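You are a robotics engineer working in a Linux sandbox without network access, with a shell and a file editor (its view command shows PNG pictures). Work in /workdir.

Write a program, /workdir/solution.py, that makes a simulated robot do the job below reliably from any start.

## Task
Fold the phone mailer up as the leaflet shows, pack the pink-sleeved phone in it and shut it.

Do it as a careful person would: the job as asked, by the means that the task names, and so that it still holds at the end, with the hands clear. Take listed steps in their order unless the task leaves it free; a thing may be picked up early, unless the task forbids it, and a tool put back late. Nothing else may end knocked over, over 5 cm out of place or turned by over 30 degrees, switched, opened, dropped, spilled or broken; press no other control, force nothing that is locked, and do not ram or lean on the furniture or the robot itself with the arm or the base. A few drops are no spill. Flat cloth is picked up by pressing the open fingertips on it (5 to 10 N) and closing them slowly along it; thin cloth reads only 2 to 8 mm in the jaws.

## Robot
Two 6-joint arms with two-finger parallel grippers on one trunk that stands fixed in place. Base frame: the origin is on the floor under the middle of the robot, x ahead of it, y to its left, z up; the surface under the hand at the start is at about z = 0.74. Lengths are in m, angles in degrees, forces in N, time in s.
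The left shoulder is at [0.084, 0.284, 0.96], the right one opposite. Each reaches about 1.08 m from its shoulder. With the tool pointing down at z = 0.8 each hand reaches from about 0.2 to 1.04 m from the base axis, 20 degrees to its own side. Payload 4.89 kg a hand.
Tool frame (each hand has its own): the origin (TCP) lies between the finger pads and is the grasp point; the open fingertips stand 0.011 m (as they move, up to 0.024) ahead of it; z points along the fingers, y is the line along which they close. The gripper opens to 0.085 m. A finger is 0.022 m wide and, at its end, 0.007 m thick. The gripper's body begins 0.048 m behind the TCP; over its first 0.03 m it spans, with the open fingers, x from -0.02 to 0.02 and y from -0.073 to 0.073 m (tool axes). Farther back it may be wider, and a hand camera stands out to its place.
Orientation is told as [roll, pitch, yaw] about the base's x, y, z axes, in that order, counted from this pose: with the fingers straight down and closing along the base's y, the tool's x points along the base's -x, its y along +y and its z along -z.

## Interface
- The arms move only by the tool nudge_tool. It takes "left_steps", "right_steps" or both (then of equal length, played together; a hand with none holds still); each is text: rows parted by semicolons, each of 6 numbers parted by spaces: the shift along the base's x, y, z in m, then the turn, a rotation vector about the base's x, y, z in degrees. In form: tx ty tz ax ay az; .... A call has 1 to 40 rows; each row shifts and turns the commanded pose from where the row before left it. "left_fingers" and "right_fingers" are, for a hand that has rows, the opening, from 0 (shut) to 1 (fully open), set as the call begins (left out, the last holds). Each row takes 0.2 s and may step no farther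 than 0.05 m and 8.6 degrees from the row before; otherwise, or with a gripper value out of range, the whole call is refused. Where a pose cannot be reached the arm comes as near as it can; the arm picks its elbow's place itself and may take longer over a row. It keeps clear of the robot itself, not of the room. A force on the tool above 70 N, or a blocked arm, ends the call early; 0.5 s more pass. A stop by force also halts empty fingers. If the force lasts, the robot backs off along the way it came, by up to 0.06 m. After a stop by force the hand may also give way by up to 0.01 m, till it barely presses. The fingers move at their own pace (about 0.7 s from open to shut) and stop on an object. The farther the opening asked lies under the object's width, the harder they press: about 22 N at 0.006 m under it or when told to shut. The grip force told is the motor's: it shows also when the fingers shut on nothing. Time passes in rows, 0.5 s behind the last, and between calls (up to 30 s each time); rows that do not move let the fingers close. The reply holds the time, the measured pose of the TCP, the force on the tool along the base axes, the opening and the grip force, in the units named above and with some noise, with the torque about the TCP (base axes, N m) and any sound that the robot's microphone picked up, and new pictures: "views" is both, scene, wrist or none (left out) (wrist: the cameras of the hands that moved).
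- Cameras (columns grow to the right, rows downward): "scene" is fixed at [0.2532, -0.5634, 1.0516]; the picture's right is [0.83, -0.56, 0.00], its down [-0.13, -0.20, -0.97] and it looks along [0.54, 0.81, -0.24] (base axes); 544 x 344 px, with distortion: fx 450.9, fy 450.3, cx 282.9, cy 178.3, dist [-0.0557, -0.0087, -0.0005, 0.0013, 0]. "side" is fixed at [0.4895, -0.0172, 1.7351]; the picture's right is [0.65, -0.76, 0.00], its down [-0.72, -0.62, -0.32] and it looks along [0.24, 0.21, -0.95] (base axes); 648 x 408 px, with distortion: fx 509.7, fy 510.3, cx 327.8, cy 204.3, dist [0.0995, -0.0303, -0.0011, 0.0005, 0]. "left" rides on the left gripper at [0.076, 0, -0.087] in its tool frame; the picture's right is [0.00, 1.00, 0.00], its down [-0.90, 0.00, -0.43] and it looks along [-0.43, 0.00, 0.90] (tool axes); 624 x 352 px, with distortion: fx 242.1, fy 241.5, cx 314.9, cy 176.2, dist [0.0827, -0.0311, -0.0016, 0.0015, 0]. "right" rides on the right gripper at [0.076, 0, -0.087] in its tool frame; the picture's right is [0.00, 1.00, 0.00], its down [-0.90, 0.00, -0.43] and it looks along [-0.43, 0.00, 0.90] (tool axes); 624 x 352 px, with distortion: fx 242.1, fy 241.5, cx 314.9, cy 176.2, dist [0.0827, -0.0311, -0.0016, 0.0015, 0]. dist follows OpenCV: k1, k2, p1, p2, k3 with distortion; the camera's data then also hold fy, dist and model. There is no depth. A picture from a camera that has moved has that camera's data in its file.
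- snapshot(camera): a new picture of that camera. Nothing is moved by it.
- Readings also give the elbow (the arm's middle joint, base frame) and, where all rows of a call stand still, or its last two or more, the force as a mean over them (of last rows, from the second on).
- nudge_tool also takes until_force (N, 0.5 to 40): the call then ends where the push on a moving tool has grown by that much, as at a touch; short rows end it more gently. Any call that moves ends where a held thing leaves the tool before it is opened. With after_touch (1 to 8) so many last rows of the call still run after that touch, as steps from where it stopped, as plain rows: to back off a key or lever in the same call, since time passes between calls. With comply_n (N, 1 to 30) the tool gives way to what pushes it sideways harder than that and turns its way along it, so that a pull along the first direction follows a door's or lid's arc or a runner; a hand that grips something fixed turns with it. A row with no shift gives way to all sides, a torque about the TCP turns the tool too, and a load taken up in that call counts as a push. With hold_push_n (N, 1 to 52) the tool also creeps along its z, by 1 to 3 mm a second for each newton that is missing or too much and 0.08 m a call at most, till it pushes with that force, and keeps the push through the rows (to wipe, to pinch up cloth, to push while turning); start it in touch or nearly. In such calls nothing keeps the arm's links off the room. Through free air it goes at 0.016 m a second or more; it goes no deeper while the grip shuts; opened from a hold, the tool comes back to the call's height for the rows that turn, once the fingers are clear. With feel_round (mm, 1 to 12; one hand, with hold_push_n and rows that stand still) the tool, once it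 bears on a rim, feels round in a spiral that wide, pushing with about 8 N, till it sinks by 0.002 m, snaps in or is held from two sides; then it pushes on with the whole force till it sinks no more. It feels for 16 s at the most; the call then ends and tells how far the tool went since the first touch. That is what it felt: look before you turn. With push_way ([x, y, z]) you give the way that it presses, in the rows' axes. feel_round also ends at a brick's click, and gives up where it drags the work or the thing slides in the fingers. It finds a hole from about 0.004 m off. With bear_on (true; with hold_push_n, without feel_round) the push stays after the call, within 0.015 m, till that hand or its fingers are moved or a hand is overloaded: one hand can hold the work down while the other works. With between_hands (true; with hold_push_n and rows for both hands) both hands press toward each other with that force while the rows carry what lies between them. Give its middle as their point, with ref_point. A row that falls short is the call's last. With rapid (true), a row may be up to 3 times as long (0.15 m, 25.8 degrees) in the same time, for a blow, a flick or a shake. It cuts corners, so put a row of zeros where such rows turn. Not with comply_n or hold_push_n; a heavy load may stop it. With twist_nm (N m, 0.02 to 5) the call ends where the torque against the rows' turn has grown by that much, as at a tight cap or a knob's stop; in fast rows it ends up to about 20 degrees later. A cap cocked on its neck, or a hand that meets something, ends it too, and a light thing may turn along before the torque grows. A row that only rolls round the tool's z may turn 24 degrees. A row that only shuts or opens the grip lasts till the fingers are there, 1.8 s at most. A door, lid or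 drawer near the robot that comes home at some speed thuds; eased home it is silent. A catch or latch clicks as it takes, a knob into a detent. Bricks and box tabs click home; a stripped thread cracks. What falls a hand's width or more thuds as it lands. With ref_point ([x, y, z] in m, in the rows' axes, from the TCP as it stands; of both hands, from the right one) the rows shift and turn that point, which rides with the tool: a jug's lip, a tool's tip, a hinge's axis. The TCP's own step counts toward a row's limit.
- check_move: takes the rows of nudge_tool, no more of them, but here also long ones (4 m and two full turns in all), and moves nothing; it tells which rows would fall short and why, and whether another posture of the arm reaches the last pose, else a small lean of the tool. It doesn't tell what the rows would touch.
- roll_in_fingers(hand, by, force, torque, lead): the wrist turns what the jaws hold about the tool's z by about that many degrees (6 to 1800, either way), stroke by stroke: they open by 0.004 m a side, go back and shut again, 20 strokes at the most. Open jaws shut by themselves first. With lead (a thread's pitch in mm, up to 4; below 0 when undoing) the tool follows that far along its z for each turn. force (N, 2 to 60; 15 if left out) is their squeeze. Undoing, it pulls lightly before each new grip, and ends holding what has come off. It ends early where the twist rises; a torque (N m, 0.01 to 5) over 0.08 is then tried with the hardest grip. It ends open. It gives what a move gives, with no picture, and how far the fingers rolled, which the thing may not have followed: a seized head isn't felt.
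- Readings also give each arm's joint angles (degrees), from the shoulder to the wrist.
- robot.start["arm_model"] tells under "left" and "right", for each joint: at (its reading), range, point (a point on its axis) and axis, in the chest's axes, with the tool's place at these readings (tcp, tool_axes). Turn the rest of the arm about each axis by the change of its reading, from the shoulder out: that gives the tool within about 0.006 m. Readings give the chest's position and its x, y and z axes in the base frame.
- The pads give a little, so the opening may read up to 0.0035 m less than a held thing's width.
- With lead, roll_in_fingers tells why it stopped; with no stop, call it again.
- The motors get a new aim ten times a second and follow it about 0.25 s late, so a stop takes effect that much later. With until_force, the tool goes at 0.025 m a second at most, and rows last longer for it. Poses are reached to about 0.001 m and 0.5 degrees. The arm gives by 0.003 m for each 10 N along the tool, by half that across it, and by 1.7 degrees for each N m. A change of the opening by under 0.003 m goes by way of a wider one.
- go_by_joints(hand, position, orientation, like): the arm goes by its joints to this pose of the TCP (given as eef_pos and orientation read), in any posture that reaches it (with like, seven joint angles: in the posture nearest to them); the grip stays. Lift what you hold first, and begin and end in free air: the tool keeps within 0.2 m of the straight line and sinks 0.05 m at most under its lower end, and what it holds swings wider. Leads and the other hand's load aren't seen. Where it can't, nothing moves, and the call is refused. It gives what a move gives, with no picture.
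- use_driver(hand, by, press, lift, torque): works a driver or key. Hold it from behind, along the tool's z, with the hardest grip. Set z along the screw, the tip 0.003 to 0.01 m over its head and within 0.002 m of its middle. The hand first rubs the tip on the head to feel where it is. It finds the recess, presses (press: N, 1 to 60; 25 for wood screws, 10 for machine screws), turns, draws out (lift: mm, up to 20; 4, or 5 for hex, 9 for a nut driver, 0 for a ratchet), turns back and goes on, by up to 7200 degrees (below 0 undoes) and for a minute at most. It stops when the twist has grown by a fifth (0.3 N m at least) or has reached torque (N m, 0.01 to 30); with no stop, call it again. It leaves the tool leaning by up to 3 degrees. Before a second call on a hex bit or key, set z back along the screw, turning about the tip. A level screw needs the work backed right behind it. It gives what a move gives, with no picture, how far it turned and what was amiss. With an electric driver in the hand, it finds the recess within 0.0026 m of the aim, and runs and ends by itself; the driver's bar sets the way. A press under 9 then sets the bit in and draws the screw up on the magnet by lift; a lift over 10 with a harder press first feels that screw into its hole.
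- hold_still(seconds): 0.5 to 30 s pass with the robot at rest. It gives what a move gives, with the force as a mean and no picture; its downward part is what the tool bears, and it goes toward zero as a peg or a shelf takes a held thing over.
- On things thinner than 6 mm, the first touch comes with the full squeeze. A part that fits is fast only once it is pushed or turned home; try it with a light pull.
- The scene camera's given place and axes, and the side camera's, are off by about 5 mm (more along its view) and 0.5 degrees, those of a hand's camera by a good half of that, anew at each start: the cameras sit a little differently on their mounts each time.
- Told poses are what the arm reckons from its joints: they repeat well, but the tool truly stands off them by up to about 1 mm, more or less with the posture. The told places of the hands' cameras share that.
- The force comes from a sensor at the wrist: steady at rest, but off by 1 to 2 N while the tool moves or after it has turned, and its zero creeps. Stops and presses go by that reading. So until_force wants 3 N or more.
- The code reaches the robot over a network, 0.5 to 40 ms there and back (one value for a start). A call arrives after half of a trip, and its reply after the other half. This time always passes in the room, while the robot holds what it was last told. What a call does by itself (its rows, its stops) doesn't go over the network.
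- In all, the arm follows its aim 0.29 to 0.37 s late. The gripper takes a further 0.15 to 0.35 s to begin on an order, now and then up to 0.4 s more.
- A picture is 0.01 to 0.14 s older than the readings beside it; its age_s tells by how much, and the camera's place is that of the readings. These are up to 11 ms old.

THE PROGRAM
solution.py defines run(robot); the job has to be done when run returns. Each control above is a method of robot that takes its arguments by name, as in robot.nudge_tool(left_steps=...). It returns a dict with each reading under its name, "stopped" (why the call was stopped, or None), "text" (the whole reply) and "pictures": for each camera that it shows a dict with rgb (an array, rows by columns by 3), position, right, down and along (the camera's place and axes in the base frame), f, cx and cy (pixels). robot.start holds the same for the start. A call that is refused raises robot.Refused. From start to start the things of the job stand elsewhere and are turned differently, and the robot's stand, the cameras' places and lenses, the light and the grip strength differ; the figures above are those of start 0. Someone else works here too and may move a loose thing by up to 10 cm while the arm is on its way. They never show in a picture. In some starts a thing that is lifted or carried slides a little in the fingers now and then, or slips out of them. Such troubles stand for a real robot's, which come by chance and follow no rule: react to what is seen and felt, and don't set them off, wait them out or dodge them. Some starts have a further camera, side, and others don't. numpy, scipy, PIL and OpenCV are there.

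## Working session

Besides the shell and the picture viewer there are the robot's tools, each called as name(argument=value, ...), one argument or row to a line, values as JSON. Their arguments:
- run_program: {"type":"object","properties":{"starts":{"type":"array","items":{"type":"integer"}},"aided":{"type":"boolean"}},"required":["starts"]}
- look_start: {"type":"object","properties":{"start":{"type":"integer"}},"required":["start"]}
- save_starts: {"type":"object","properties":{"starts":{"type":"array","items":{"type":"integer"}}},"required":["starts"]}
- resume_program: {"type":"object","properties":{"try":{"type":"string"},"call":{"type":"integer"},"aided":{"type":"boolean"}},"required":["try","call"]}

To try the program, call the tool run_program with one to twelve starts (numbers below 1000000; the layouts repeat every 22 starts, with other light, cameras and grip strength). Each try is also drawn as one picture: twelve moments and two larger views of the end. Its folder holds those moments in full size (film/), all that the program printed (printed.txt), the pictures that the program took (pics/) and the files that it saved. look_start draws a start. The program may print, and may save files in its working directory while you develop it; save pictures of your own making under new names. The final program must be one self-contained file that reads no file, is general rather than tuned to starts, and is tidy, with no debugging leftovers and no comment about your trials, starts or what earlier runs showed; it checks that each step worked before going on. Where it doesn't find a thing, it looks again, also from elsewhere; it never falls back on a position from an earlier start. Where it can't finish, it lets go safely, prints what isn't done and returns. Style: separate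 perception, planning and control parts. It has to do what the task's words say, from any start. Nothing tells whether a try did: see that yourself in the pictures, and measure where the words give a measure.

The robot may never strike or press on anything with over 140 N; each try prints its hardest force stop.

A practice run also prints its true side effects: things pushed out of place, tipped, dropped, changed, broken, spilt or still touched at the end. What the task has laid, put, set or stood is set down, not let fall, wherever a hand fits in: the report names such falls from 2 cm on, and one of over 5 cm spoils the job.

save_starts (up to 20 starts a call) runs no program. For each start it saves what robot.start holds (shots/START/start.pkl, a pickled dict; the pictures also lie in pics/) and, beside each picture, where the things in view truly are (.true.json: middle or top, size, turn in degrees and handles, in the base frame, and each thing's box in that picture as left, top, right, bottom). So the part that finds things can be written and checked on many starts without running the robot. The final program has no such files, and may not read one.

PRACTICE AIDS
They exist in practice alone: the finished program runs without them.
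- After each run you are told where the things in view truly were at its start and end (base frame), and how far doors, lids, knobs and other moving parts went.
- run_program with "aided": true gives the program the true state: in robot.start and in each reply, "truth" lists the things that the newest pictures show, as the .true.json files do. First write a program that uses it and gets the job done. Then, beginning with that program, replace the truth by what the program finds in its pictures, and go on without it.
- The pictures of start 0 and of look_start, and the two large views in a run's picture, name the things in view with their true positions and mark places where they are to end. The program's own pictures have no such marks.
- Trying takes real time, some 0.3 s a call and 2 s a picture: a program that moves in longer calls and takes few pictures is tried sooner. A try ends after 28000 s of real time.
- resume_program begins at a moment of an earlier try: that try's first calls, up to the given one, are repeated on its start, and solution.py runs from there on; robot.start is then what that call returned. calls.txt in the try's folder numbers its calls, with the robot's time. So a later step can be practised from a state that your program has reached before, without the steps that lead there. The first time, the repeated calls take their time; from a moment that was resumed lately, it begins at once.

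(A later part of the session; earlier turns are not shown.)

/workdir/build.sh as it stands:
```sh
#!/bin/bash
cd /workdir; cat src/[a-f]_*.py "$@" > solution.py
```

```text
truly, at the end (base frame, m): phone mailer middle [0.655, -0.397, 0.741], turned -86.0 degrees; pink-sleeved phone middle [0.655, -0.398, 0.753], turned -175.0 degrees; phone mailer inside top [0.659, -0.397, 0.743], turned -86.0 degrees; phone mailer tuck flap middle [0.599, -0.401, 0.77], turned to 90.2 degrees (shut 90.0, open 0.0); phone mailer front wall middle [0.596, -0.401, 0.768], turned to 88.9 degrees (shut 90.0, open 0.0); phone mailer lid middle [0.655, -0.397, 0.794], turned to 89.4 degrees (shut 90.0, open 0.0); phone mailer left wall top middle [0.648, -0.297, 0.795], turned to 89.8 degrees (shut 90.0, open 0.0); phone mailer left front ear middle [0.615, -0.299, 0.767], turned to 90.0 degrees (shut 90.0, open 0.0); phone mailer right wall top middle [0.662, -0.497, 0.795], turned to 88.7 degrees (shut 90.0, open 0.0); phone mailer left lid wing middle [0.648, -0.309, 0.775], turned to 100.3 degrees (shut 90.0, open 0.0); phone mailer left inner wall middle [0.649, -0.301, 0.768], turned to 89.4 degrees (shut 90.0, open 0.0); phone mailer left outer wall middle [0.648, -0.294, 0.768], turned to 89.5 degrees (shut 90.0, open 0.0); phone mailer right inner wall middle [0.662, -0.493, 0.769], turned to 90.6 degrees (shut 90.0, open 0.0); phone mailer right outer wall middle [0.662, -0.5, 0.768], turned to 89.5 degrees (shut 90.0, open 0.0); phone mailer left back ear middle [0.681, -0.295, 0.766], turned to 90.1 degrees (shut 90.0, open 0.0); phone mailer back wall middle [0.713, -0.393, 0.768], turned to 91.4 degrees (shut 90.0, open 0.0)
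truly, parts that move: phone mailer left front ear turns from 90 (shut) to 0 (open) degrees: -0 at the start, -35.7 to 163.6 on the way, 90 at the end; phone mailer front wall turns from 90 (shut) to 0 (open) degrees: 0 at the start, 0 to 148.5 on the way, 88.9 at the end; phone mailer left outer wall turns from 90 (shut) to 0 (open) degrees: -0 at the start, -0 to 90.7 on the way, 89.5 at the end; phone mailer left wall top turns from 90 (shut) to 0 (open) degrees: 0 at the start, 0 to 99.2 on the way, 89.8 at the end; phone mailer left inner wall turns from 90 (shut) to 0 (open) degrees: 0 at the start, 0 to 101.2 on the way, 89.4 at the end; phone mailer left back ear turns from 90 (shut) to 0 (open) degrees: 0 at the start, -50.6 to 161.5 on the way, 90.1 at the end; phone mailer back wall turns from 90 (shut) to 0 (open) degrees: -0 at the start, -0 to 154 on the way, 91.4 at the end; phone mailer right front ear turns from 90 (shut) to 0 (open) degrees: -0 at the start, -35.7 to 160.6 on the way, 89.5 at the end
plan r-1 (505.9 -489.1 115.2) r+1 (526.9 -439.5 275.2) r-1 (562.2 -404.0 115.2) r+1 (562.2 -404.0 275.2) r+1 (657.6 -393.0 275.2)
   phone right True (693.5 -315.5 740.0) (-0.5 -5.5 -0.0)
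   track69 r 40 [10] False err(10.0 -51.9 -29.5)
calib [73, 87, 70] z 739.5 r(2.5 -1.0 -5.5 -0.1 -0.3 0.1)
2@23 within reach err(0.3 -0.7 -0.1) 
3@117 back wall err(-0.0 -0.9 -0.4) BW=88 LBE=-28 L=-28 RBE=-31
4@149 front wall err(-0.3 -1.2 -0.0) FW=89 LFE=-18 RFE=-18
5@181 two ears err(0.6 -0.7 -0.2) LBE=96 LFE=98
7@230 two ears err(-1.1 2.7 -0.3) RBE=98 RFE=96
   !!301 heard: click, click
8@263 side wall err(-2.8 2.3 -0.2) RBE=90 RFE=90 RIW=90 ROW=90 RWT=89
   !!359 heard: click, click
10@318 side wall err(1.3 -1.2 -0.5) LBE=90 LFE=90 LIW=90 LOW=90 LWT=90
11@369 the lid err(0.8 -2.5 0.1) BW=90 LLW=101 L=-26
13@400 the lid err(-2.6 2.7 -0.1) RLW=101
14@431 tuck flap err(-2.9 2.7 -0.1) BW=85 L=-22
   phone right True (827.5 -124.5 739.5) (-2.5 0.5 0.0)
   in box (-0.1 -0.8 3.0) 0.1
15@439 the phone err(-1.0 2.5 0.7) TF=46
16@470 the lid err(-1.9 2.8 0.5) BW=91 L=89 TF=90
DONE t=1021

start 153: the program ran to its end; ended at 982 s after 489 calls; force stops 0; side effects: none; picture: runs/056_start153/film.png
truly, at the start (base frame, m): phone mailer middle [0.767, -0.242, 0.741], turned -170.0 degrees; pink-sleeved phone middle [0.956, -0.02, 0.75], turned 170.0 degrees; phone mailer inside top [0.768, -0.246, 0.743], turned -170.0 degrees; phone mailer right inner wall middle [0.581, -0.274, 0.741], turned to 0.0 degrees (shut 90.0, open 0.0); phone mailer right wall top middle [0.61, -0.269, 0.741], turned to 0.0 degrees (shut 90.0, open 0.0); phone mailer right back ear middle [0.657, -0.346, 0.741], turned to 0.0 degrees (shut 90.0, open 0.0); phone mailer right outer wall middle [0.639, -0.264, 0.741], turned to -0.0 degrees (shut 90.0, open 0.0); phone mailer right lid wing middle [0.686, -0.43, 0.741], turned to 0.0 degrees (shut 90.0, open 0.0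); phone mailer right front ear middle [0.629, -0.18, 0.741], turned to -0.0 degrees (shut 90.0, open 0.0)
truly, at the end (base frame, m): phone mailer middle [0.652, -0.335, 0.741], turned 116.0 degrees; pink-sleeved phone middle [0.656, -0.339, 0.753], turned -155.0 degrees; phone mailer inside top [0.649, -0.337, 0.743], turned 116.0 degrees; phone mailer back wall middle [0.6, -0.361, 0.768], turned to 91.4 degrees (shut 90.0, open 0.0); phone mailer right wall top middle [0.608, -0.245, 0.795], turned to 89.2 degrees (shut 90.0, open 0.0); phone mailer right back ear middle [0.579, -0.26, 0.766], turned to 89.9 degrees (shut 90.0, open 0.0); phone mailer lid middle [0.652, -0.335, 0.794], turned to 88.6 degrees (shut 90.0, open 0.0); phone mailer right lid wing middle [0.615, -0.255, 0.775], turned to 100.0 degrees (shut 90.0, open 0.0); phone mailer right inner wall middle [0.61, -0.249, 0.769], turned to 90.0 degrees (shut 90.0, open 0.0); phone mailer right outer wall middle [0.607, -0.242, 0.768], turned to 89.5 degrees (shut 90.0, open 0.0); phone mailer left wall top middle [0.696, -0.425, 0.795], turned to 89.2 degrees (shut 90.0, open 0.0); phone mailer right front ear middle [0.639, -0.231, 0.767], turned to 89.8 degrees (shut 90.0, open 0.0); phone mailer left back ear middle [0.667, -0.44, 0.766], turned to 89.5 degrees (shut 90.0, open 0.0); phone mailer left lid wing middle [0.692, -0.414, 0.776], turned to 100.4 degrees (shut 90.0, open 0.0); phone mailer left inner wall middle [0.695, -0.422, 0.769], turned to 90.0 degrees (shut 90.0, open 0.0); phone mailer tuck flap middle [0.703, -0.311, 0.771], turned to 90.9 degrees (shut 90.0, open 0.0)
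truly, parts that move: phone mailer right inner wall turns from 90 (shut) to 0 (open) degrees: 0 at the start, 0 to 109.2 on the way, 90 at the end; phone mailer right wall top turns from 90 (shut) to 0 (open) degrees: 0 at the start, -0.7 to 98.5 on the way, 89.2 at the end; phone mailer right back ear turns from 90 (shut) to 0 (open) degrees: 0 at the start, -49.5 to 160.3 on the way, 89.9 at the end; phone mailer right outer wall turns from 90 (shut) to 0 (open) degrees: -0 at the start, -0.1 to 90.7 on the way, 89.5 at the end; phone mailer right lid wing turns from 90 (shut) to 0 (open) degrees: 0 at the start, -0.1 to 171.8 on the way, 100 at the end; phone mailer right front ear turns from 90 (shut) to 0 (open) degrees: -0 at the start, -27.9 to 159.8 on the way, 89.8 at the end; phone mailer back wall turns from 90 (shut) to 0 (open) degrees: -0 at the start, -0 to 153.5 on the way, 91.4 at the end; phone mailer lid turns from 90 (shut) to 0 (open) degrees: -0 at the start, -49.1 to 88.7 on the way, 88.6 at the end
plan r+1 (694.4 -270.7 255.2) r-1 (648.7 -330.9 105.2) r+1 (627.4 -309.8 245.2) r-1 (634.5 -316.8 135.2) r-1 (648.7 -330.9 115.2)
   phone right True (951.0 -13.1 740.0) (-5.0 6.9 -0.1)
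calib [81, 97, 100, 92] z 740.2 r(-2.5 -1.8 -0.5 0.3 0.2 0.1)
2@23 within reach err(0.5 -0.9 0.2) 
3@75 back wall err(0.8 -1.2 0.6) BW=88 LBE=-30 L=-25 RBE=-27
4@109 front wall err(1.6 -1.2 -0.3) FW=88 LFE=-13 RFE=-13
5@141 two ears err(1.5 1.4 -0.2) RBE=95 RFE=95
7@190 two ears err(0.3 1.0 -0.1) LBE=96 LFE=95
   !!257 heard: click, click
8@223 side wall err(-0.9 0.5 0.0) LBE=90 LFE=90 LIW=90 LOW=89 LWT=89
Beginning a step again: injected in step 10.
   !!347 heard: click, click
10@274 side wall err(-0.1 0.5 0.2) FW=89 RBE=90 RFE=90 RIW=90 ROW=89 RWT=89
11@350 the lid err(-0.8 0.4 0.2) L=-22 RLW=100
13@381 the lid err(2.0 -0.0 0.2) LLW=101 L=-25
14@412 tuck flap err(2.7 -0.7 0.2) BW=86 L=-22
   phone right True (536.5 -644.5 740.2) (-3.5 2.5 2.0)
   in box (-2.2 -2.1 3.0) -1.2
15@420 the phone err(0.2 1.2 0.3) TF=45
16@451 the lid err(1.7 0.5 -0.0) BW=91 L=89 TF=91
DONE t=975

start 133: the program ran to its end; ended at 856 s after 428 calls; force stops 0; side effects: none; picture: runs/056_start133/film.png
truly, at the start (base frame, m): phone mailer middle [0.759, 0.046, 0.741], turned -129.0 degrees; pink-sleeved phone middle [0.74, 0.314, 0.75], turned 128.0 degrees; phone mailer inside top [0.762, 0.044, 0.743], turned -129.0 degrees; phone mailer right inner wall middle [0.64, -0.101, 0.741], turned to 0.0 degrees (shut 90.0, open 0.0); phone mailer right wall top middle [0.659, -0.078, 0.741], turned to 0.0 degrees (shut 90.0, open 0.0); phone mailer right front ear middle [0.615, 0.002, 0.741], turned to -0.0 degrees (shut 90.0, open 0.0); phone mailer right outer wall middle [0.677, -0.055, 0.741], turned to -0.0 degrees (shut 90.0, open 0.0); phone mailer right back ear middle [0.745, -0.105, 0.741], turned to 0.0 degrees (shut 90.0, open 0.0); phone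 mailer left front ear middle [0.773, 0.197, 0.741], turned to -0.0 degrees (shut 90.0, open 0.0); phone mailer front wall middle [0.693, 0.1, 0.741], turned to 0.0 degrees (shut 90.0, open 0.0); phone mailer right lid wing middle [0.822, -0.148, 0.741], turned to 0.0 degrees (shut 90.0, open 0.0); phone mailer back wall middle [0.826, -0.008, 0.741], turned to -0.0 degrees (shut 90.0, open 0.0); phone mailer left wall top middle [0.86, 0.17, 0.741], turned to 0.0 degrees (shut 90.0, open 0.0); phone mailer left outer wall middle [0.841, 0.147, 0.741], turned to -0.0 degrees (shut 90.0, open 0.0); phone mailer left inner wall middle [0.879, 0.193, 0.741], turned to 0.0 degrees (shut 90.0, open 0.0)
truly, at the end (base frame, m): phone mailer middle [0.677, -0.023, 0.741], turned -92.0 degrees; phone mailer right front ear middle [0.639, -0.121, 0.768], turned to 89.8 degrees (shut 90.0, open 0.0); phone mailer right wall top middle [0.673, -0.123, 0.795], turned to 89.7 degrees (shut 90.0, open 0.0); phone mailer left front ear middle [0.646, 0.079, 0.768], turned to 89.5 degrees (shut 90.0, open 0.0); phone mailer right lid wing middle [0.672, -0.111, 0.775], turned to 100.9 degrees (shut 90.0, open 0.0); phone mailer front wall middle [0.617, -0.02, 0.768], turned to 88.1 degrees (shut 90.0, open 0.0); phone mailer tuck flap middle [0.62, -0.021, 0.771], turned to 90.6 degrees (shut 90.0, open 0.0); phone mailer right outer wall middle [0.673, -0.126, 0.768], turned to 89.5 degrees (shut 90.0, open 0.0); phone mailer right inner wall middle [0.673, -0.119, 0.769], turned to 89.6 degrees (shut 90.0, open 0.0); phone mailer left wall top middle [0.68, 0.078, 0.795], turned to 87.8 degrees (shut 90.0, open 0.0); phone mailer left lid wing middle [0.678, 0.066, 0.775],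 turned to 100.4 degrees (shut 90.0, open 0.0); phone mailer left outer wall middle [0.68, 0.081, 0.768], turned to 89.5 degrees (shut 90.0, open 0.0); phone mailer lid middle [0.677, -0.023, 0.794], turned to 88.9 degrees (shut 90.0, open 0.0); phone mailer left inner wall middle [0.68, 0.074, 0.769], turned to 91.5 degrees (shut 90.0, open 0.0); phone mailer back wall middle [0.735, -0.025, 0.768], turned to 91.4 degrees (shut 90.0, open 0.0)
truly, parts that move: phone mailer right inner wall turns from 90 (shut) to 0 (open) degrees: 0 at the start, 0 to 103.3 on the way, 89.6 at the end; phone mailer right wall top turns from 90 (shut) to 0 (open) degrees: 0 at the start, 0 to 98.2 on the way, 89.7 at the end; phone mailer right front ear turns from 90 (shut) to 0 (open) degrees: -0 at the start, -44.5 to 160 on the way, 89.8 at the end; phone mailer right outer wall turns from 90 (shut) to 0 (open) degrees: -0 at the start, -0 to 90.8 on the way, 89.5 at the end; phone mailer right back ear turns from 90 (shut) to 0 (open) degrees: 0 at the start, -50.6 to 164.8 on the way, 90 at the end; phone mailer left front ear turns from 90 (shut) to 0 (open) degrees: -0 at the start, -44.5 to 160.6 on the way, 89.5 at the end; phone mailer front wall turns from 90 (shut) to 0 (open) degrees: 0 at the start, -1.2 to 150.6 on the way, 88.1 at the end; phone mailer right lid wing turns from 90 (shut) to 0 (open) degrees: 0 at the start, -0.3 to 172 on the way, 100.9 at the end
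plan r+1 (669.9 -29.8 269.9)
calib [97, 79, 76, 84, 90, 91, 109, 94] z 739.8 l(0.9 -0.9 -1.0 0.2 0.0 -0.1) r(3.1 2.0 6.4 0.4 -0.0 0.2)
2@10 within reach err(0.7 0.4 0.2) 
Beginning a step again: injected in step 3.
   !!78 right hand out of reach, approached as far as the arm can: row 16 (row 16: joint 3 at its 
3@60 back wall err(0.5 -0.1 0.7) BW=88 LBE=-30 L=-25 RBE=-28
4@115 front wall err(0.7 1.5 0.2) FW=90 LFE=-24 RFE=-24
5@147 two ears err(0.6 1.6 0.3) RBE=98 RFE=95
7@185 two ears err(-0.5 1.5 0.7) BW=86 LBE=97 LFE=95
   !!251 heard: click, click
8@218 side wall err(1.5 1.0 0.5) FW=88 LBE=90 LFE=90 LIW=92 LOW=89 LWT=88
   !!304 heard: click, click
10@260 side wall err(-0.2 0.3 0.4) RBE=90 RFE=90 RIW=90 ROW=89 RWT=90
11@310 the lid err(-0.3 -0.6 -0.1) L=-22 RLW=101
13@330 the lid err(0.8 -0.0 0.3) LLW=101
14@361 tuck flap err(1.0 -0.3 0.5) BW=84
   phone left True (742.2 316.7 739.8) (2.2 2.7 -0.1)
   in box (0.8 -0.3 3.0) 0.1
15@369 the phone err(1.1 -0.3 0.5) TF=44
16@390 the lid err(-0.9 1.4 -0.2) BW=91 L=89 TF=91
DONE t=852

start 137: the program ran to its end; ended at 895 s after 452 calls; force stops 0; side effects: none; picture: runs/056_start137/film.png
truly, at the start (base frame, m): phone mailer middle [0.752, 0.131, 0.741], turned -71.0 degrees; pink-sleeved phone middle [0.857, 0.428, 0.75], turned 55.0 degrees; phone mailer inside top [0.756, 0.133, 0.743], turned -71.0 degrees; phone mailer right front ear middle [0.714, -0.015, 0.741], turned to -0.0 degrees (shut 90.0, open 0.0); phone mailer front wall middle [0.672, 0.103, 0.741], turned to 0.0 degrees (shut 90.0, open 0.0); phone mailer right outer wall middle [0.795, 0.009, 0.741], turned to -0.0 degrees (shut 90.0, open 0.0); phone mailer right wall top middle [0.805, -0.02, 0.741],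 turned to 0.0 degrees (shut 90.0, open 0.0); phone mailer left inner wall middle [0.69, 0.31, 0.741], turned to 0.0 degrees (shut 90.0, open 0.0); phone mailer right inner wall middle [0.815, -0.047, 0.741], turned to 0.0 degrees (shut 90.0, open 0.0); phone mailer left wall top middle [0.699, 0.282, 0.741], turned to 0.0 degrees (shut 90.0, open 0.0); phone mailer left outer wall middle [0.709, 0.254, 0.741], turned to -0.0 degrees (shut 90.0, open 0.0); phone mailer left back ear middle [0.79, 0.278, 0.741], turned to 0.0 degrees (shut 90.0, open 0.0); phone mailer right back ear middle [0.873, 0.04, 0.741], turned to 0.0 degrees (shut 90.0, open 0.0); phone mailer left front ear middle [0.631, 0.222, 0.741], turned to -0.0 degrees (shut 90.0, open 0.0); phone mailer back wall middle [0.833, 0.16, 0.741], turned to -0.0 degrees (shut 90.0, open 0.0); phone mailer left lid wing middle [0.877, 0.293, 0.741], turned to 0.0 degrees (shut 90.0, open 0.0)
truly, at the end (base frame, m): phone mailer middle [0.686, 0.035, 0.741], turned -88.0 degrees; pink-sleeved phone middle [0.682, 0.04, 0.753], turned 1.0 degrees; phone mailer left wall top middle [0.683, 0.135, 0.795], turned to 88.5 degrees (shut 90.0, open 0.0); phone mailer tuck flap middle [0.629, 0.033, 0.771], turned to 90.8 degrees (shut 90.0, open 0.0); phone mailer front wall middle [0.626, 0.033, 0.768], turned to 88.3 degrees (shut 90.0, open 0.0); phone mailer left lid wing middle [0.682, 0.123, 0.775], turned to 100.9 degrees (shut 90.0, open 0.0); phone mailer left outer wall middle [0.682, 0.139, 0.768], turned to 89.5 degrees (shut 90.0, open 0.0); phone mailer left inner wall middle [0.683, 0.132, 0.769], turned to 90.7 degrees (shut 90.0, open 0.0); phone mailer right wall top middle [0.689, -0.065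, 0.795], turned to 88.7 degrees (shut 90.0, open 0.0); phone mailer lid middle [0.686, 0.035, 0.794], turned to 88.7 degrees (shut 90.0, open 0.0); phone mailer left back ear middle [0.715, 0.136, 0.766], turned to 89.5 degrees (shut 90.0, open 0.0); phone mailer right lid wing middle [0.688, -0.053, 0.775], turned to 100.3 degrees (shut 90.0, open 0.0); phone mailer right outer wall middle [0.689, -0.068, 0.768], turned to 89.5 degrees (shut 90.0, open 0.0); phone mailer right inner wall middle [0.689, -0.061, 0.769], turned to 90.5 degrees (shut 90.0, open 0.0)
truly, parts that move: phone mailer right front ear turns from 90 (shut) to 0 (open) degrees: -0 at the start, -33.3 to 163.4 on the way, 89.5 at the end; phone mailer front wall turns from 90 (shut) to 0 (open) degrees: 0 at the start, -0.1 to 147.9 on the way, 88.3 at the end; phone mailer right outer wall turns from 90 (shut) to 0 (open) degrees: -0 at the start, -0.1 to 90.8 on the way, 89.5 at the end; phone mailer right wall top turns from 90 (shut) to 0 (open) degrees: 0 at the start, 0 to 99 on the way, 88.7 at the end; phone mailer left inner wall turns from 90 (shut) to 0 (open) degrees: 0 at the start, 0 to 104.8 on the way, 90.7 at the end; phone mailer right inner wall turns from 90 (shut) to 0 (open) degrees: 0 at the start, 0 to 108.6 on the way, 90.5 at the end; phone mailer left wall top turns from 90 (shut) to 0 (open) degrees: 0 at the start, -0.6 to 98.2 on the way, 88.5 at the end; phone mailer left outer wall turns from 90 (shut) to 0 (open) degrees: -0 at the start, -0.1 to 90.8 on the way, 89.5 at the end
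plan l-1 (673.4 34.6 270.3)
calib [100, 112, 107, 114, 89, 102, 75, 102] z 739.5 r(2.8 -2.7 -0.7 0.3 -0.1 -0.4) l(-0.4 0.2 3.7 0.1 -0.5 -0.3)
2@10 within reach err(0.6 -1.6 -0.3) 
3@84 back wall err(0.9 -1.3 -0.9) BW=88 LBE=-28 L=-25 RBE=-30
4@116 front wall err(0.1 -1.2 -0.1) FW=88 LFE=-17 RFE=-17
5@148 two ears err(0.2 -0.8 -0.2) LBE=96 LFE=97
7@186 two ears err(-0.4 -0.8 -0.4) RBE=96 RFE=98
   !!252 heard: click, click
8@219 side wall err(-0.4 -0.8 -0.4) BW=87 RBE=90 RFE=90 RIW=90 ROW=89 RWT=89
   !!302 heard: click, click
10@258 side wall err(1.3 -1.1 -0.3) LBE=90 LFE=90 LIW=91 LOW=89 LWT=88
11@308 the lid err(1.4 -0.7 -0.8) LLW=101 L=-22
13@328 the lid err(-1.4 -1.4 -0.2) RLW=100
Beginning a step again: injected in step 14.
14@359 tuck flap err(-1.2 -1.3 -0.4) BW=84
   phone left True (858.4 425.7 739.5) (1.4 -2.3 -0.5)
   in box (0.1 -3.5 3.0) -0.5
15@392 the phone err(-1.2 -1.3 -0.4) TF=45
16@414 the lid err(-0.1 -1.1 -0.2) BW=91 L=89 TF=91
DONE t=891

start 142: the program ran to its end; ended at 810 s after 421 calls; force stops 0; side effects: none; picture: runs/056_start142/film.png
truly, at the start (base frame, m): phone mailer middle [0.745, 0.048, 0.741], turned -83.0 degrees; pink-sleeved phone middle [0.76, 0.317, 0.75], turned -111.0 degrees; phone mailer inside top [0.749, 0.048, 0.743], turned -83.0 degrees; phone mailer right front ear middle [0.678, -0.088, 0.741], turned to -0.0 degrees (shut 90.0, open 0.0); phone mailer front wall middle [0.661, 0.037, 0.741], turned to 0.0 degrees (shut 90.0, open 0.0); phone mailer right wall top middle [0.765, -0.111, 0.741], turned to 0.0 degrees (shut 90.0, open 0.0); phone mailer right outer wall middle [0.762, -0.081, 0.741], turned to -0.0 degrees (shut 90.0, open 0.0); phone mailer right inner wall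 middle [0.769, -0.14, 0.741], turned to 0.0 degrees (shut 90.0, open 0.0); phone mailer left front ear middle [0.646, 0.162, 0.741], turned to -0.0 degrees (shut 90.0, open 0.0); phone mailer left inner wall middle [0.722, 0.235, 0.741], turned to 0.0 degrees (shut 90.0, open 0.0); phone mailer left wall top middle [0.725, 0.206, 0.741], turned to 0.0 degrees (shut 90.0, open 0.0); phone mailer right back ear middle [0.845, -0.067, 0.741], turned to 0.0 degrees (shut 90.0, open 0.0); phone mailer left outer wall middle [0.729, 0.177, 0.741], turned to -0.0 degrees (shut 90.0, open 0.0); phone mailer back wall middle [0.83, 0.059, 0.741], turned to -0.0 degrees (shut 90.0, open 0.0); phone mailer left back ear middle [0.813, 0.183, 0.741], turned to 0.0 degrees (shut 90.0, open 0.0)
truly, at the end (base frame, m): phone mailer middle [0.663, -0.029, 0.741], turned -90.0 degrees; phone mailer right front ear middle [0.629, -0.129, 0.768], turned to 89.8 degrees (shut 90.0, open 0.0); phone mailer right wall top middle [0.663, -0.13, 0.795], turned to 89.6 degrees (shut 90.0, open 0.0); phone mailer tuck flap middle [0.606, -0.03, 0.772], turned to 91.0 degrees (shut 90.0, open 0.0); phone mailer front wall middle [0.603, -0.03, 0.768], turned to 87.3 degrees (shut 90.0, open 0.0); phone mailer right lid wing middle [0.662, -0.118, 0.776], turned to 100.9 degrees (shut 90.0, open 0.0); phone mailer left front ear middle [0.628, 0.071, 0.768], turned to 89.5 degrees (shut 90.0, open 0.0); phone mailer right outer wall middle [0.663, -0.133, 0.768], turned to 89.5 degrees (shut 90.0, open 0.0); phone mailer right inner wall middle [0.663, -0.126, 0.769], turned to 89.6 degrees (shut 90.0, open 0.0); phone mailer left wall top middle [0.662, 0.071, 0.795], turned to 88.1 degrees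 (shut 90.0, open 0.0); phone mailer lid middle [0.663, -0.029, 0.795], turned to 88.3 degrees (shut 90.0, open 0.0); phone mailer left lid wing middle [0.661, 0.059, 0.776], turned to 100.7 degrees (shut 90.0, open 0.0); phone mailer left outer wall middle [0.662, 0.074, 0.768], turned to 89.5 degrees (shut 90.0, open 0.0); phone mailer back wall middle [0.721, -0.029, 0.768], turned to 91.4 degrees (shut 90.0, open 0.0)
truly, parts that move: phone mailer right front ear turns from 90 (shut) to 0 (open) degrees: -0 at the start, -40.6 to 161.5 on the way, 89.8 at the end; phone mailer front wall turns from 90 (shut) to 0 (open) degrees: 0 at the start, 0 to 149.6 on the way, 87.3 at the end; phone mailer right wall top turns from 90 (shut) to 0 (open) degrees: 0 at the start, -0.7 to 98.6 on the way, 89.6 at the end; phone mailer right outer wall turns from 90 (shut) to 0 (open) degrees: -0 at the start, -0.1 to 90.7 on the way, 89.5 at the end; phone mailer right inner wall turns from 90 (shut) to 0 (open) degrees: 0 at the start, 0 to 108.7 on the way, 89.6 at the end; phone mailer left front ear turns from 90 (shut) to 0 (open) degrees: -0 at the start, -40.6 to 159.4 on the way, 89.5 at the end; phone mailer left inner wall turns from 90 (shut) to 0 (open) degrees: 0 at the start, 0 to 110.8 on the way, 91.1 at the end; phone mailer left wall top turns from 90 (shut) to 0 (open) degrees: 0 at the start, -0.1 to 98.6 on the way, 88.1 at the end
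plan r+1 (660.8 -29.8 269.8)
calib [108, 94, 98, 93, 111, 116, 113, 103] z 739.5 l(-2.9 -0.9 0.7 0.1 -0.3 0.5) r(0.5 -3.7 -1.1 0.3 0.2 -0.2)
2@10 within reach err(-0.9 -0.5 -0.2) 
3@77 back wall err(-1.3 -1.2 0.4) BW=88 LBE=-30 L=-25 RBE=-28
4@108 front wall err(-0.5 0.4 -0.0) FW=89 LFE=-21 RFE=-21
5@142 two ears err(-0.7 1.7 -0.3) RBE=97 RFE=96
7@180 two ears err(-0.4 0.3 -0.3) BW=87 LBE=98 LFE=95
   !!245 heard: click, click
8@212 side wall err(0.0 -0.3 -0.2) LBE=90 LFE=90 LIW=91 LOW=89 LWT=88
   !!300 heard: click, click
10@251 side wall err(-1.1 0.3 -0.2) FW=87 RBE=90 RFE=90 RIW=90 ROW=89 RWT=89
11@303 the lid err(-1.5 0.6 0.0) L=-23 RLW=101
13@323 the lid err(-0.1 0.1 -0.5) LLW=101
14@354 tuck flap err(-0.1 0.1 -0.5) BW=84
   phone left True (755.9 319.7 739.5) (-4.1 2.7 -0.8)
   in box (0.2 -2.0 3.0) 2.5
15@362 the phone err(-0.1 0.3 -0.6) TF=45
16@383 the lid err(-1.2 0.1 -0.3) BW=91 L=88 TF=91
DONE t=806

start 165: the program ran to its end; ended at 1046 s after 509 calls; force stops 0; side effects: none; picture: runs/056_start165/film.png
truly, at the start (base frame, m): phone mailer middle [0.566, -0.563, 0.741], turned -151.0 degrees; pink-sleeved phone middle [0.682, -0.351, 0.75], turned 13.0 degrees; phone mailer inside top [0.568, -0.566, 0.743], turned -151.0 degrees; phone mailer right wall top middle [0.426, -0.639, 0.741], turned to 0.0 degrees (shut 90.0, open 0.0); phone mailer right inner wall middle [0.4, -0.654, 0.741], turned to 0.0 degrees (shut 90.0, open 0.0); phone mailer right outer wall middle [0.452, -0.625, 0.741], turned to -0.0 degrees (shut 90.0, open 0.0); phone mailer right back ear middle [0.496, -0.697, 0.741], turned to 0.0 degrees (shut 90.0, open 0.0); phone mailer right front ear middle [0.416, -0.549, 0.741], turned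 to -0.0 degrees (shut 90.0, open 0.0); phone mailer right lid wing middle [0.551, -0.766, 0.741], turned to 0.0 degrees (shut 90.0, open 0.0); phone mailer back wall middle [0.607, -0.638, 0.741], turned to -0.0 degrees (shut 90.0, open 0.0); phone mailer front wall middle [0.526, -0.488, 0.741], turned to 0.0 degrees (shut 90.0, open 0.0); phone mailer lid middle [0.648, -0.712, 0.741], turned to -0.0 degrees (shut 90.0, open 0.0); phone mailer tuck flap middle [0.686, -0.782, 0.741], turned to -0.0 degrees (shut 90.0, open 0.0); phone mailer left outer wall middle [0.681, -0.501, 0.741], turned to -0.0 degrees (shut 90.0, open 0.0); phone mailer left back ear middle [0.717, -0.577, 0.741], turned to 0.0 degrees (shut 90.0, open 0.0); phone mailer left front ear middle [0.637, -0.429, 0.741], turned to -0.0 degrees (shut 90.0, open 0.0)
truly, at the end (base frame, m): phone mailer middle [0.674, -0.383, 0.741], turned -87.0 degrees; pink-sleeved phone middle [0.672, -0.378, 0.753], turned 4.0 degrees; phone mailer inside top [0.678, -0.383, 0.743], turned -87.0 degrees; phone mailer tuck flap middle [0.617, -0.386, 0.772], turned to 91.1 degrees (shut 90.0, open 0.0); phone mailer front wall middle [0.614, -0.386, 0.768], turned to 89.0 degrees (shut 90.0, open 0.0); phone mailer lid middle [0.674, -0.383, 0.795], turned to 88.4 degrees (shut 90.0, open 0.0); phone mailer left front ear middle [0.635, -0.285, 0.767], turned to 89.5 degrees (shut 90.0, open 0.0); phone mailer right wall top middle [0.679, -0.483, 0.795], turned to 88.8 degrees (shut 90.0, open 0.0); phone mailer left wall top middle [0.668, -0.283, 0.795], turned to 88.5 degrees (shut 90.0, open 0.0); phone mailer right lid wing middle [0.677, -0.472, 0.776], turned to 100.7 degrees (shut 90.0, open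 0.0); phone mailer right inner wall middle [0.679, -0.479, 0.769], turned to 90.4 degrees (shut 90.0, open 0.0); phone mailer left inner wall middle [0.669, -0.287, 0.769], turned to 90.8 degrees (shut 90.0, open 0.0); phone mailer right outer wall middle [0.679, -0.487, 0.768], turned to 89.5 degrees (shut 90.0, open 0.0); phone mailer left outer wall middle [0.668, -0.28, 0.768], turned to 89.5 degrees (shut 90.0, open 0.0); phone mailer left back ear middle [0.701, -0.281, 0.766], turned to 89.5 degrees (shut 90.0, open 0.0); phone mailer back wall middle [0.732, -0.38, 0.768], turned to 91.4 degrees (shut 90.0, open 0.0)
truly, parts that move: phone mailer right wall top turns from 90 (shut) to 0 (open) degrees: 0 at the start, 0 to 99.1 on the way, 88.8 at the end; phone mailer right inner wall turns from 90 (shut) to 0 (open) degrees: 0 at the start, 0 to 109.8 on the way, 90.4 at the end; phone mailer right outer wall turns from 90 (shut) to 0 (open) degrees: -0 at the start, -0.1 to 90.8 on the way, 89.5 at the end; phone mailer right back ear turns from 90 (shut) to 0 (open) degrees: 0 at the start, -56.1 to 165.6 on the way, 89.5 at the end; phone mailer right front ear turns from 90 (shut) to 0 (open) degrees: -0 at the start, -49.3 to 160.7 on the way, 89.5 at the end; phone mailer right lid wing turns from 90 (shut) to 0 (open) degrees: 0 at the start, -0.7 to 172 on the way, 100.7 at the end; phone mailer back wall turns from 90 (shut) to 0 (open) degrees: -0 at the start, -0 to 153.9 on the way, 91.4 at the end; phone mailer front wall turns from 90 (shut) to 0 (open) degrees: 0 at the start, 0 to 151.9 on the way, 89 at the end
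plan r-1 (583.4 -427.8 115.0) r+1 (636.4 -374.8 285.0) r-1 (654.1 -357.1 125.0) r+1 (654.1 -357.1 275.0) r+1 (675.3 -378.3 275.0)
   phone right True (677.3 -352.2 740.0) (-4.7 -1.2 -0.7)
   track52 r 40 [10] False err(1.2 -61.3 -32.0)
   track74 r 40 [17] False err(18.4 -44.0 -20.2)
calib [65, 102, 72] z 739.5 r(-2.5 2.2 -3.4 -0.0 0.1 -0.0)
2@29 within reach err(0.8 -1.2 -0.3) 
Beginning a step again: injected in step 3.
3@101 back wall err(1.0 -0.3 -0.6) BW=88 LBE=-28 L=-26 RBE=-31
4@155 front wall err(1.1 1.3 0.3) FW=91 LFE=-26 RFE=-26
5@186 two ears err(1.6 -1.2 -0.6) BW=86 LBE=96 LFE=98
7@235 two ears err(-1.7 2.1 -0.1) BW=88 RBE=99 RFE=96
   !!302 heard: click, click
8@268 side wall err(-1.6 2.3 0.1) RBE=90 RFE=90 RIW=90 ROW=90 RWT=89
   !!364 heard: click, click
10@319 side wall err(1.6 -1.3 -0.1) LBE=90 LFE=90 LIW=91 LOW=90 LWT=88
11@370 the lid err(1.3 -1.4 0.4) LLW=101 L=-23
13@401 the lid err(-2.8 1.0 0.1) L=-25 RLW=101
14@432 tuck flap err(-3.4 0.3 -0.5) BW=85 L=-22
   phone right True (306.0 -722.0 739.5) (2.0 -2.0 0.0)
   in box (-0.4 -2.3 3.0) 1.1
15@440 the phone err(-1.0 1.1 0.7) TF=45
16@471 the lid err(-0.8 1.8 0.6) BW=91 FW=89 L=88 TF=91
DONE t=1042
```

```bash
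cd /workdir && ./build.sh && grep -c "practice only" solution.py; awk 'length>120' solution.py | wc -l; python3 -m py_compile solution.py && wc -l solution.py && md5sum solution.py; grep -n -i -E "truth|debug|INJECT|open\(|imwrite|pickle|start [0-9]|trial" solution.py | head -30
```

```text
0
0
1853 solution.py
58b02fc1871cb7c2a7104bcb09208b23  solution.py
340:        trial, parts = Frame((*values[:2], frame.origin[2]), values[2]), []
344:            hits = position + ways * ((trial.origin[2] + heights - position[2]) / ways[:, 2])[:, None]
345:            parts.append(((trial.from_base(hits) - edges.points[found]) * edges.outward[found]).sum(1))
```

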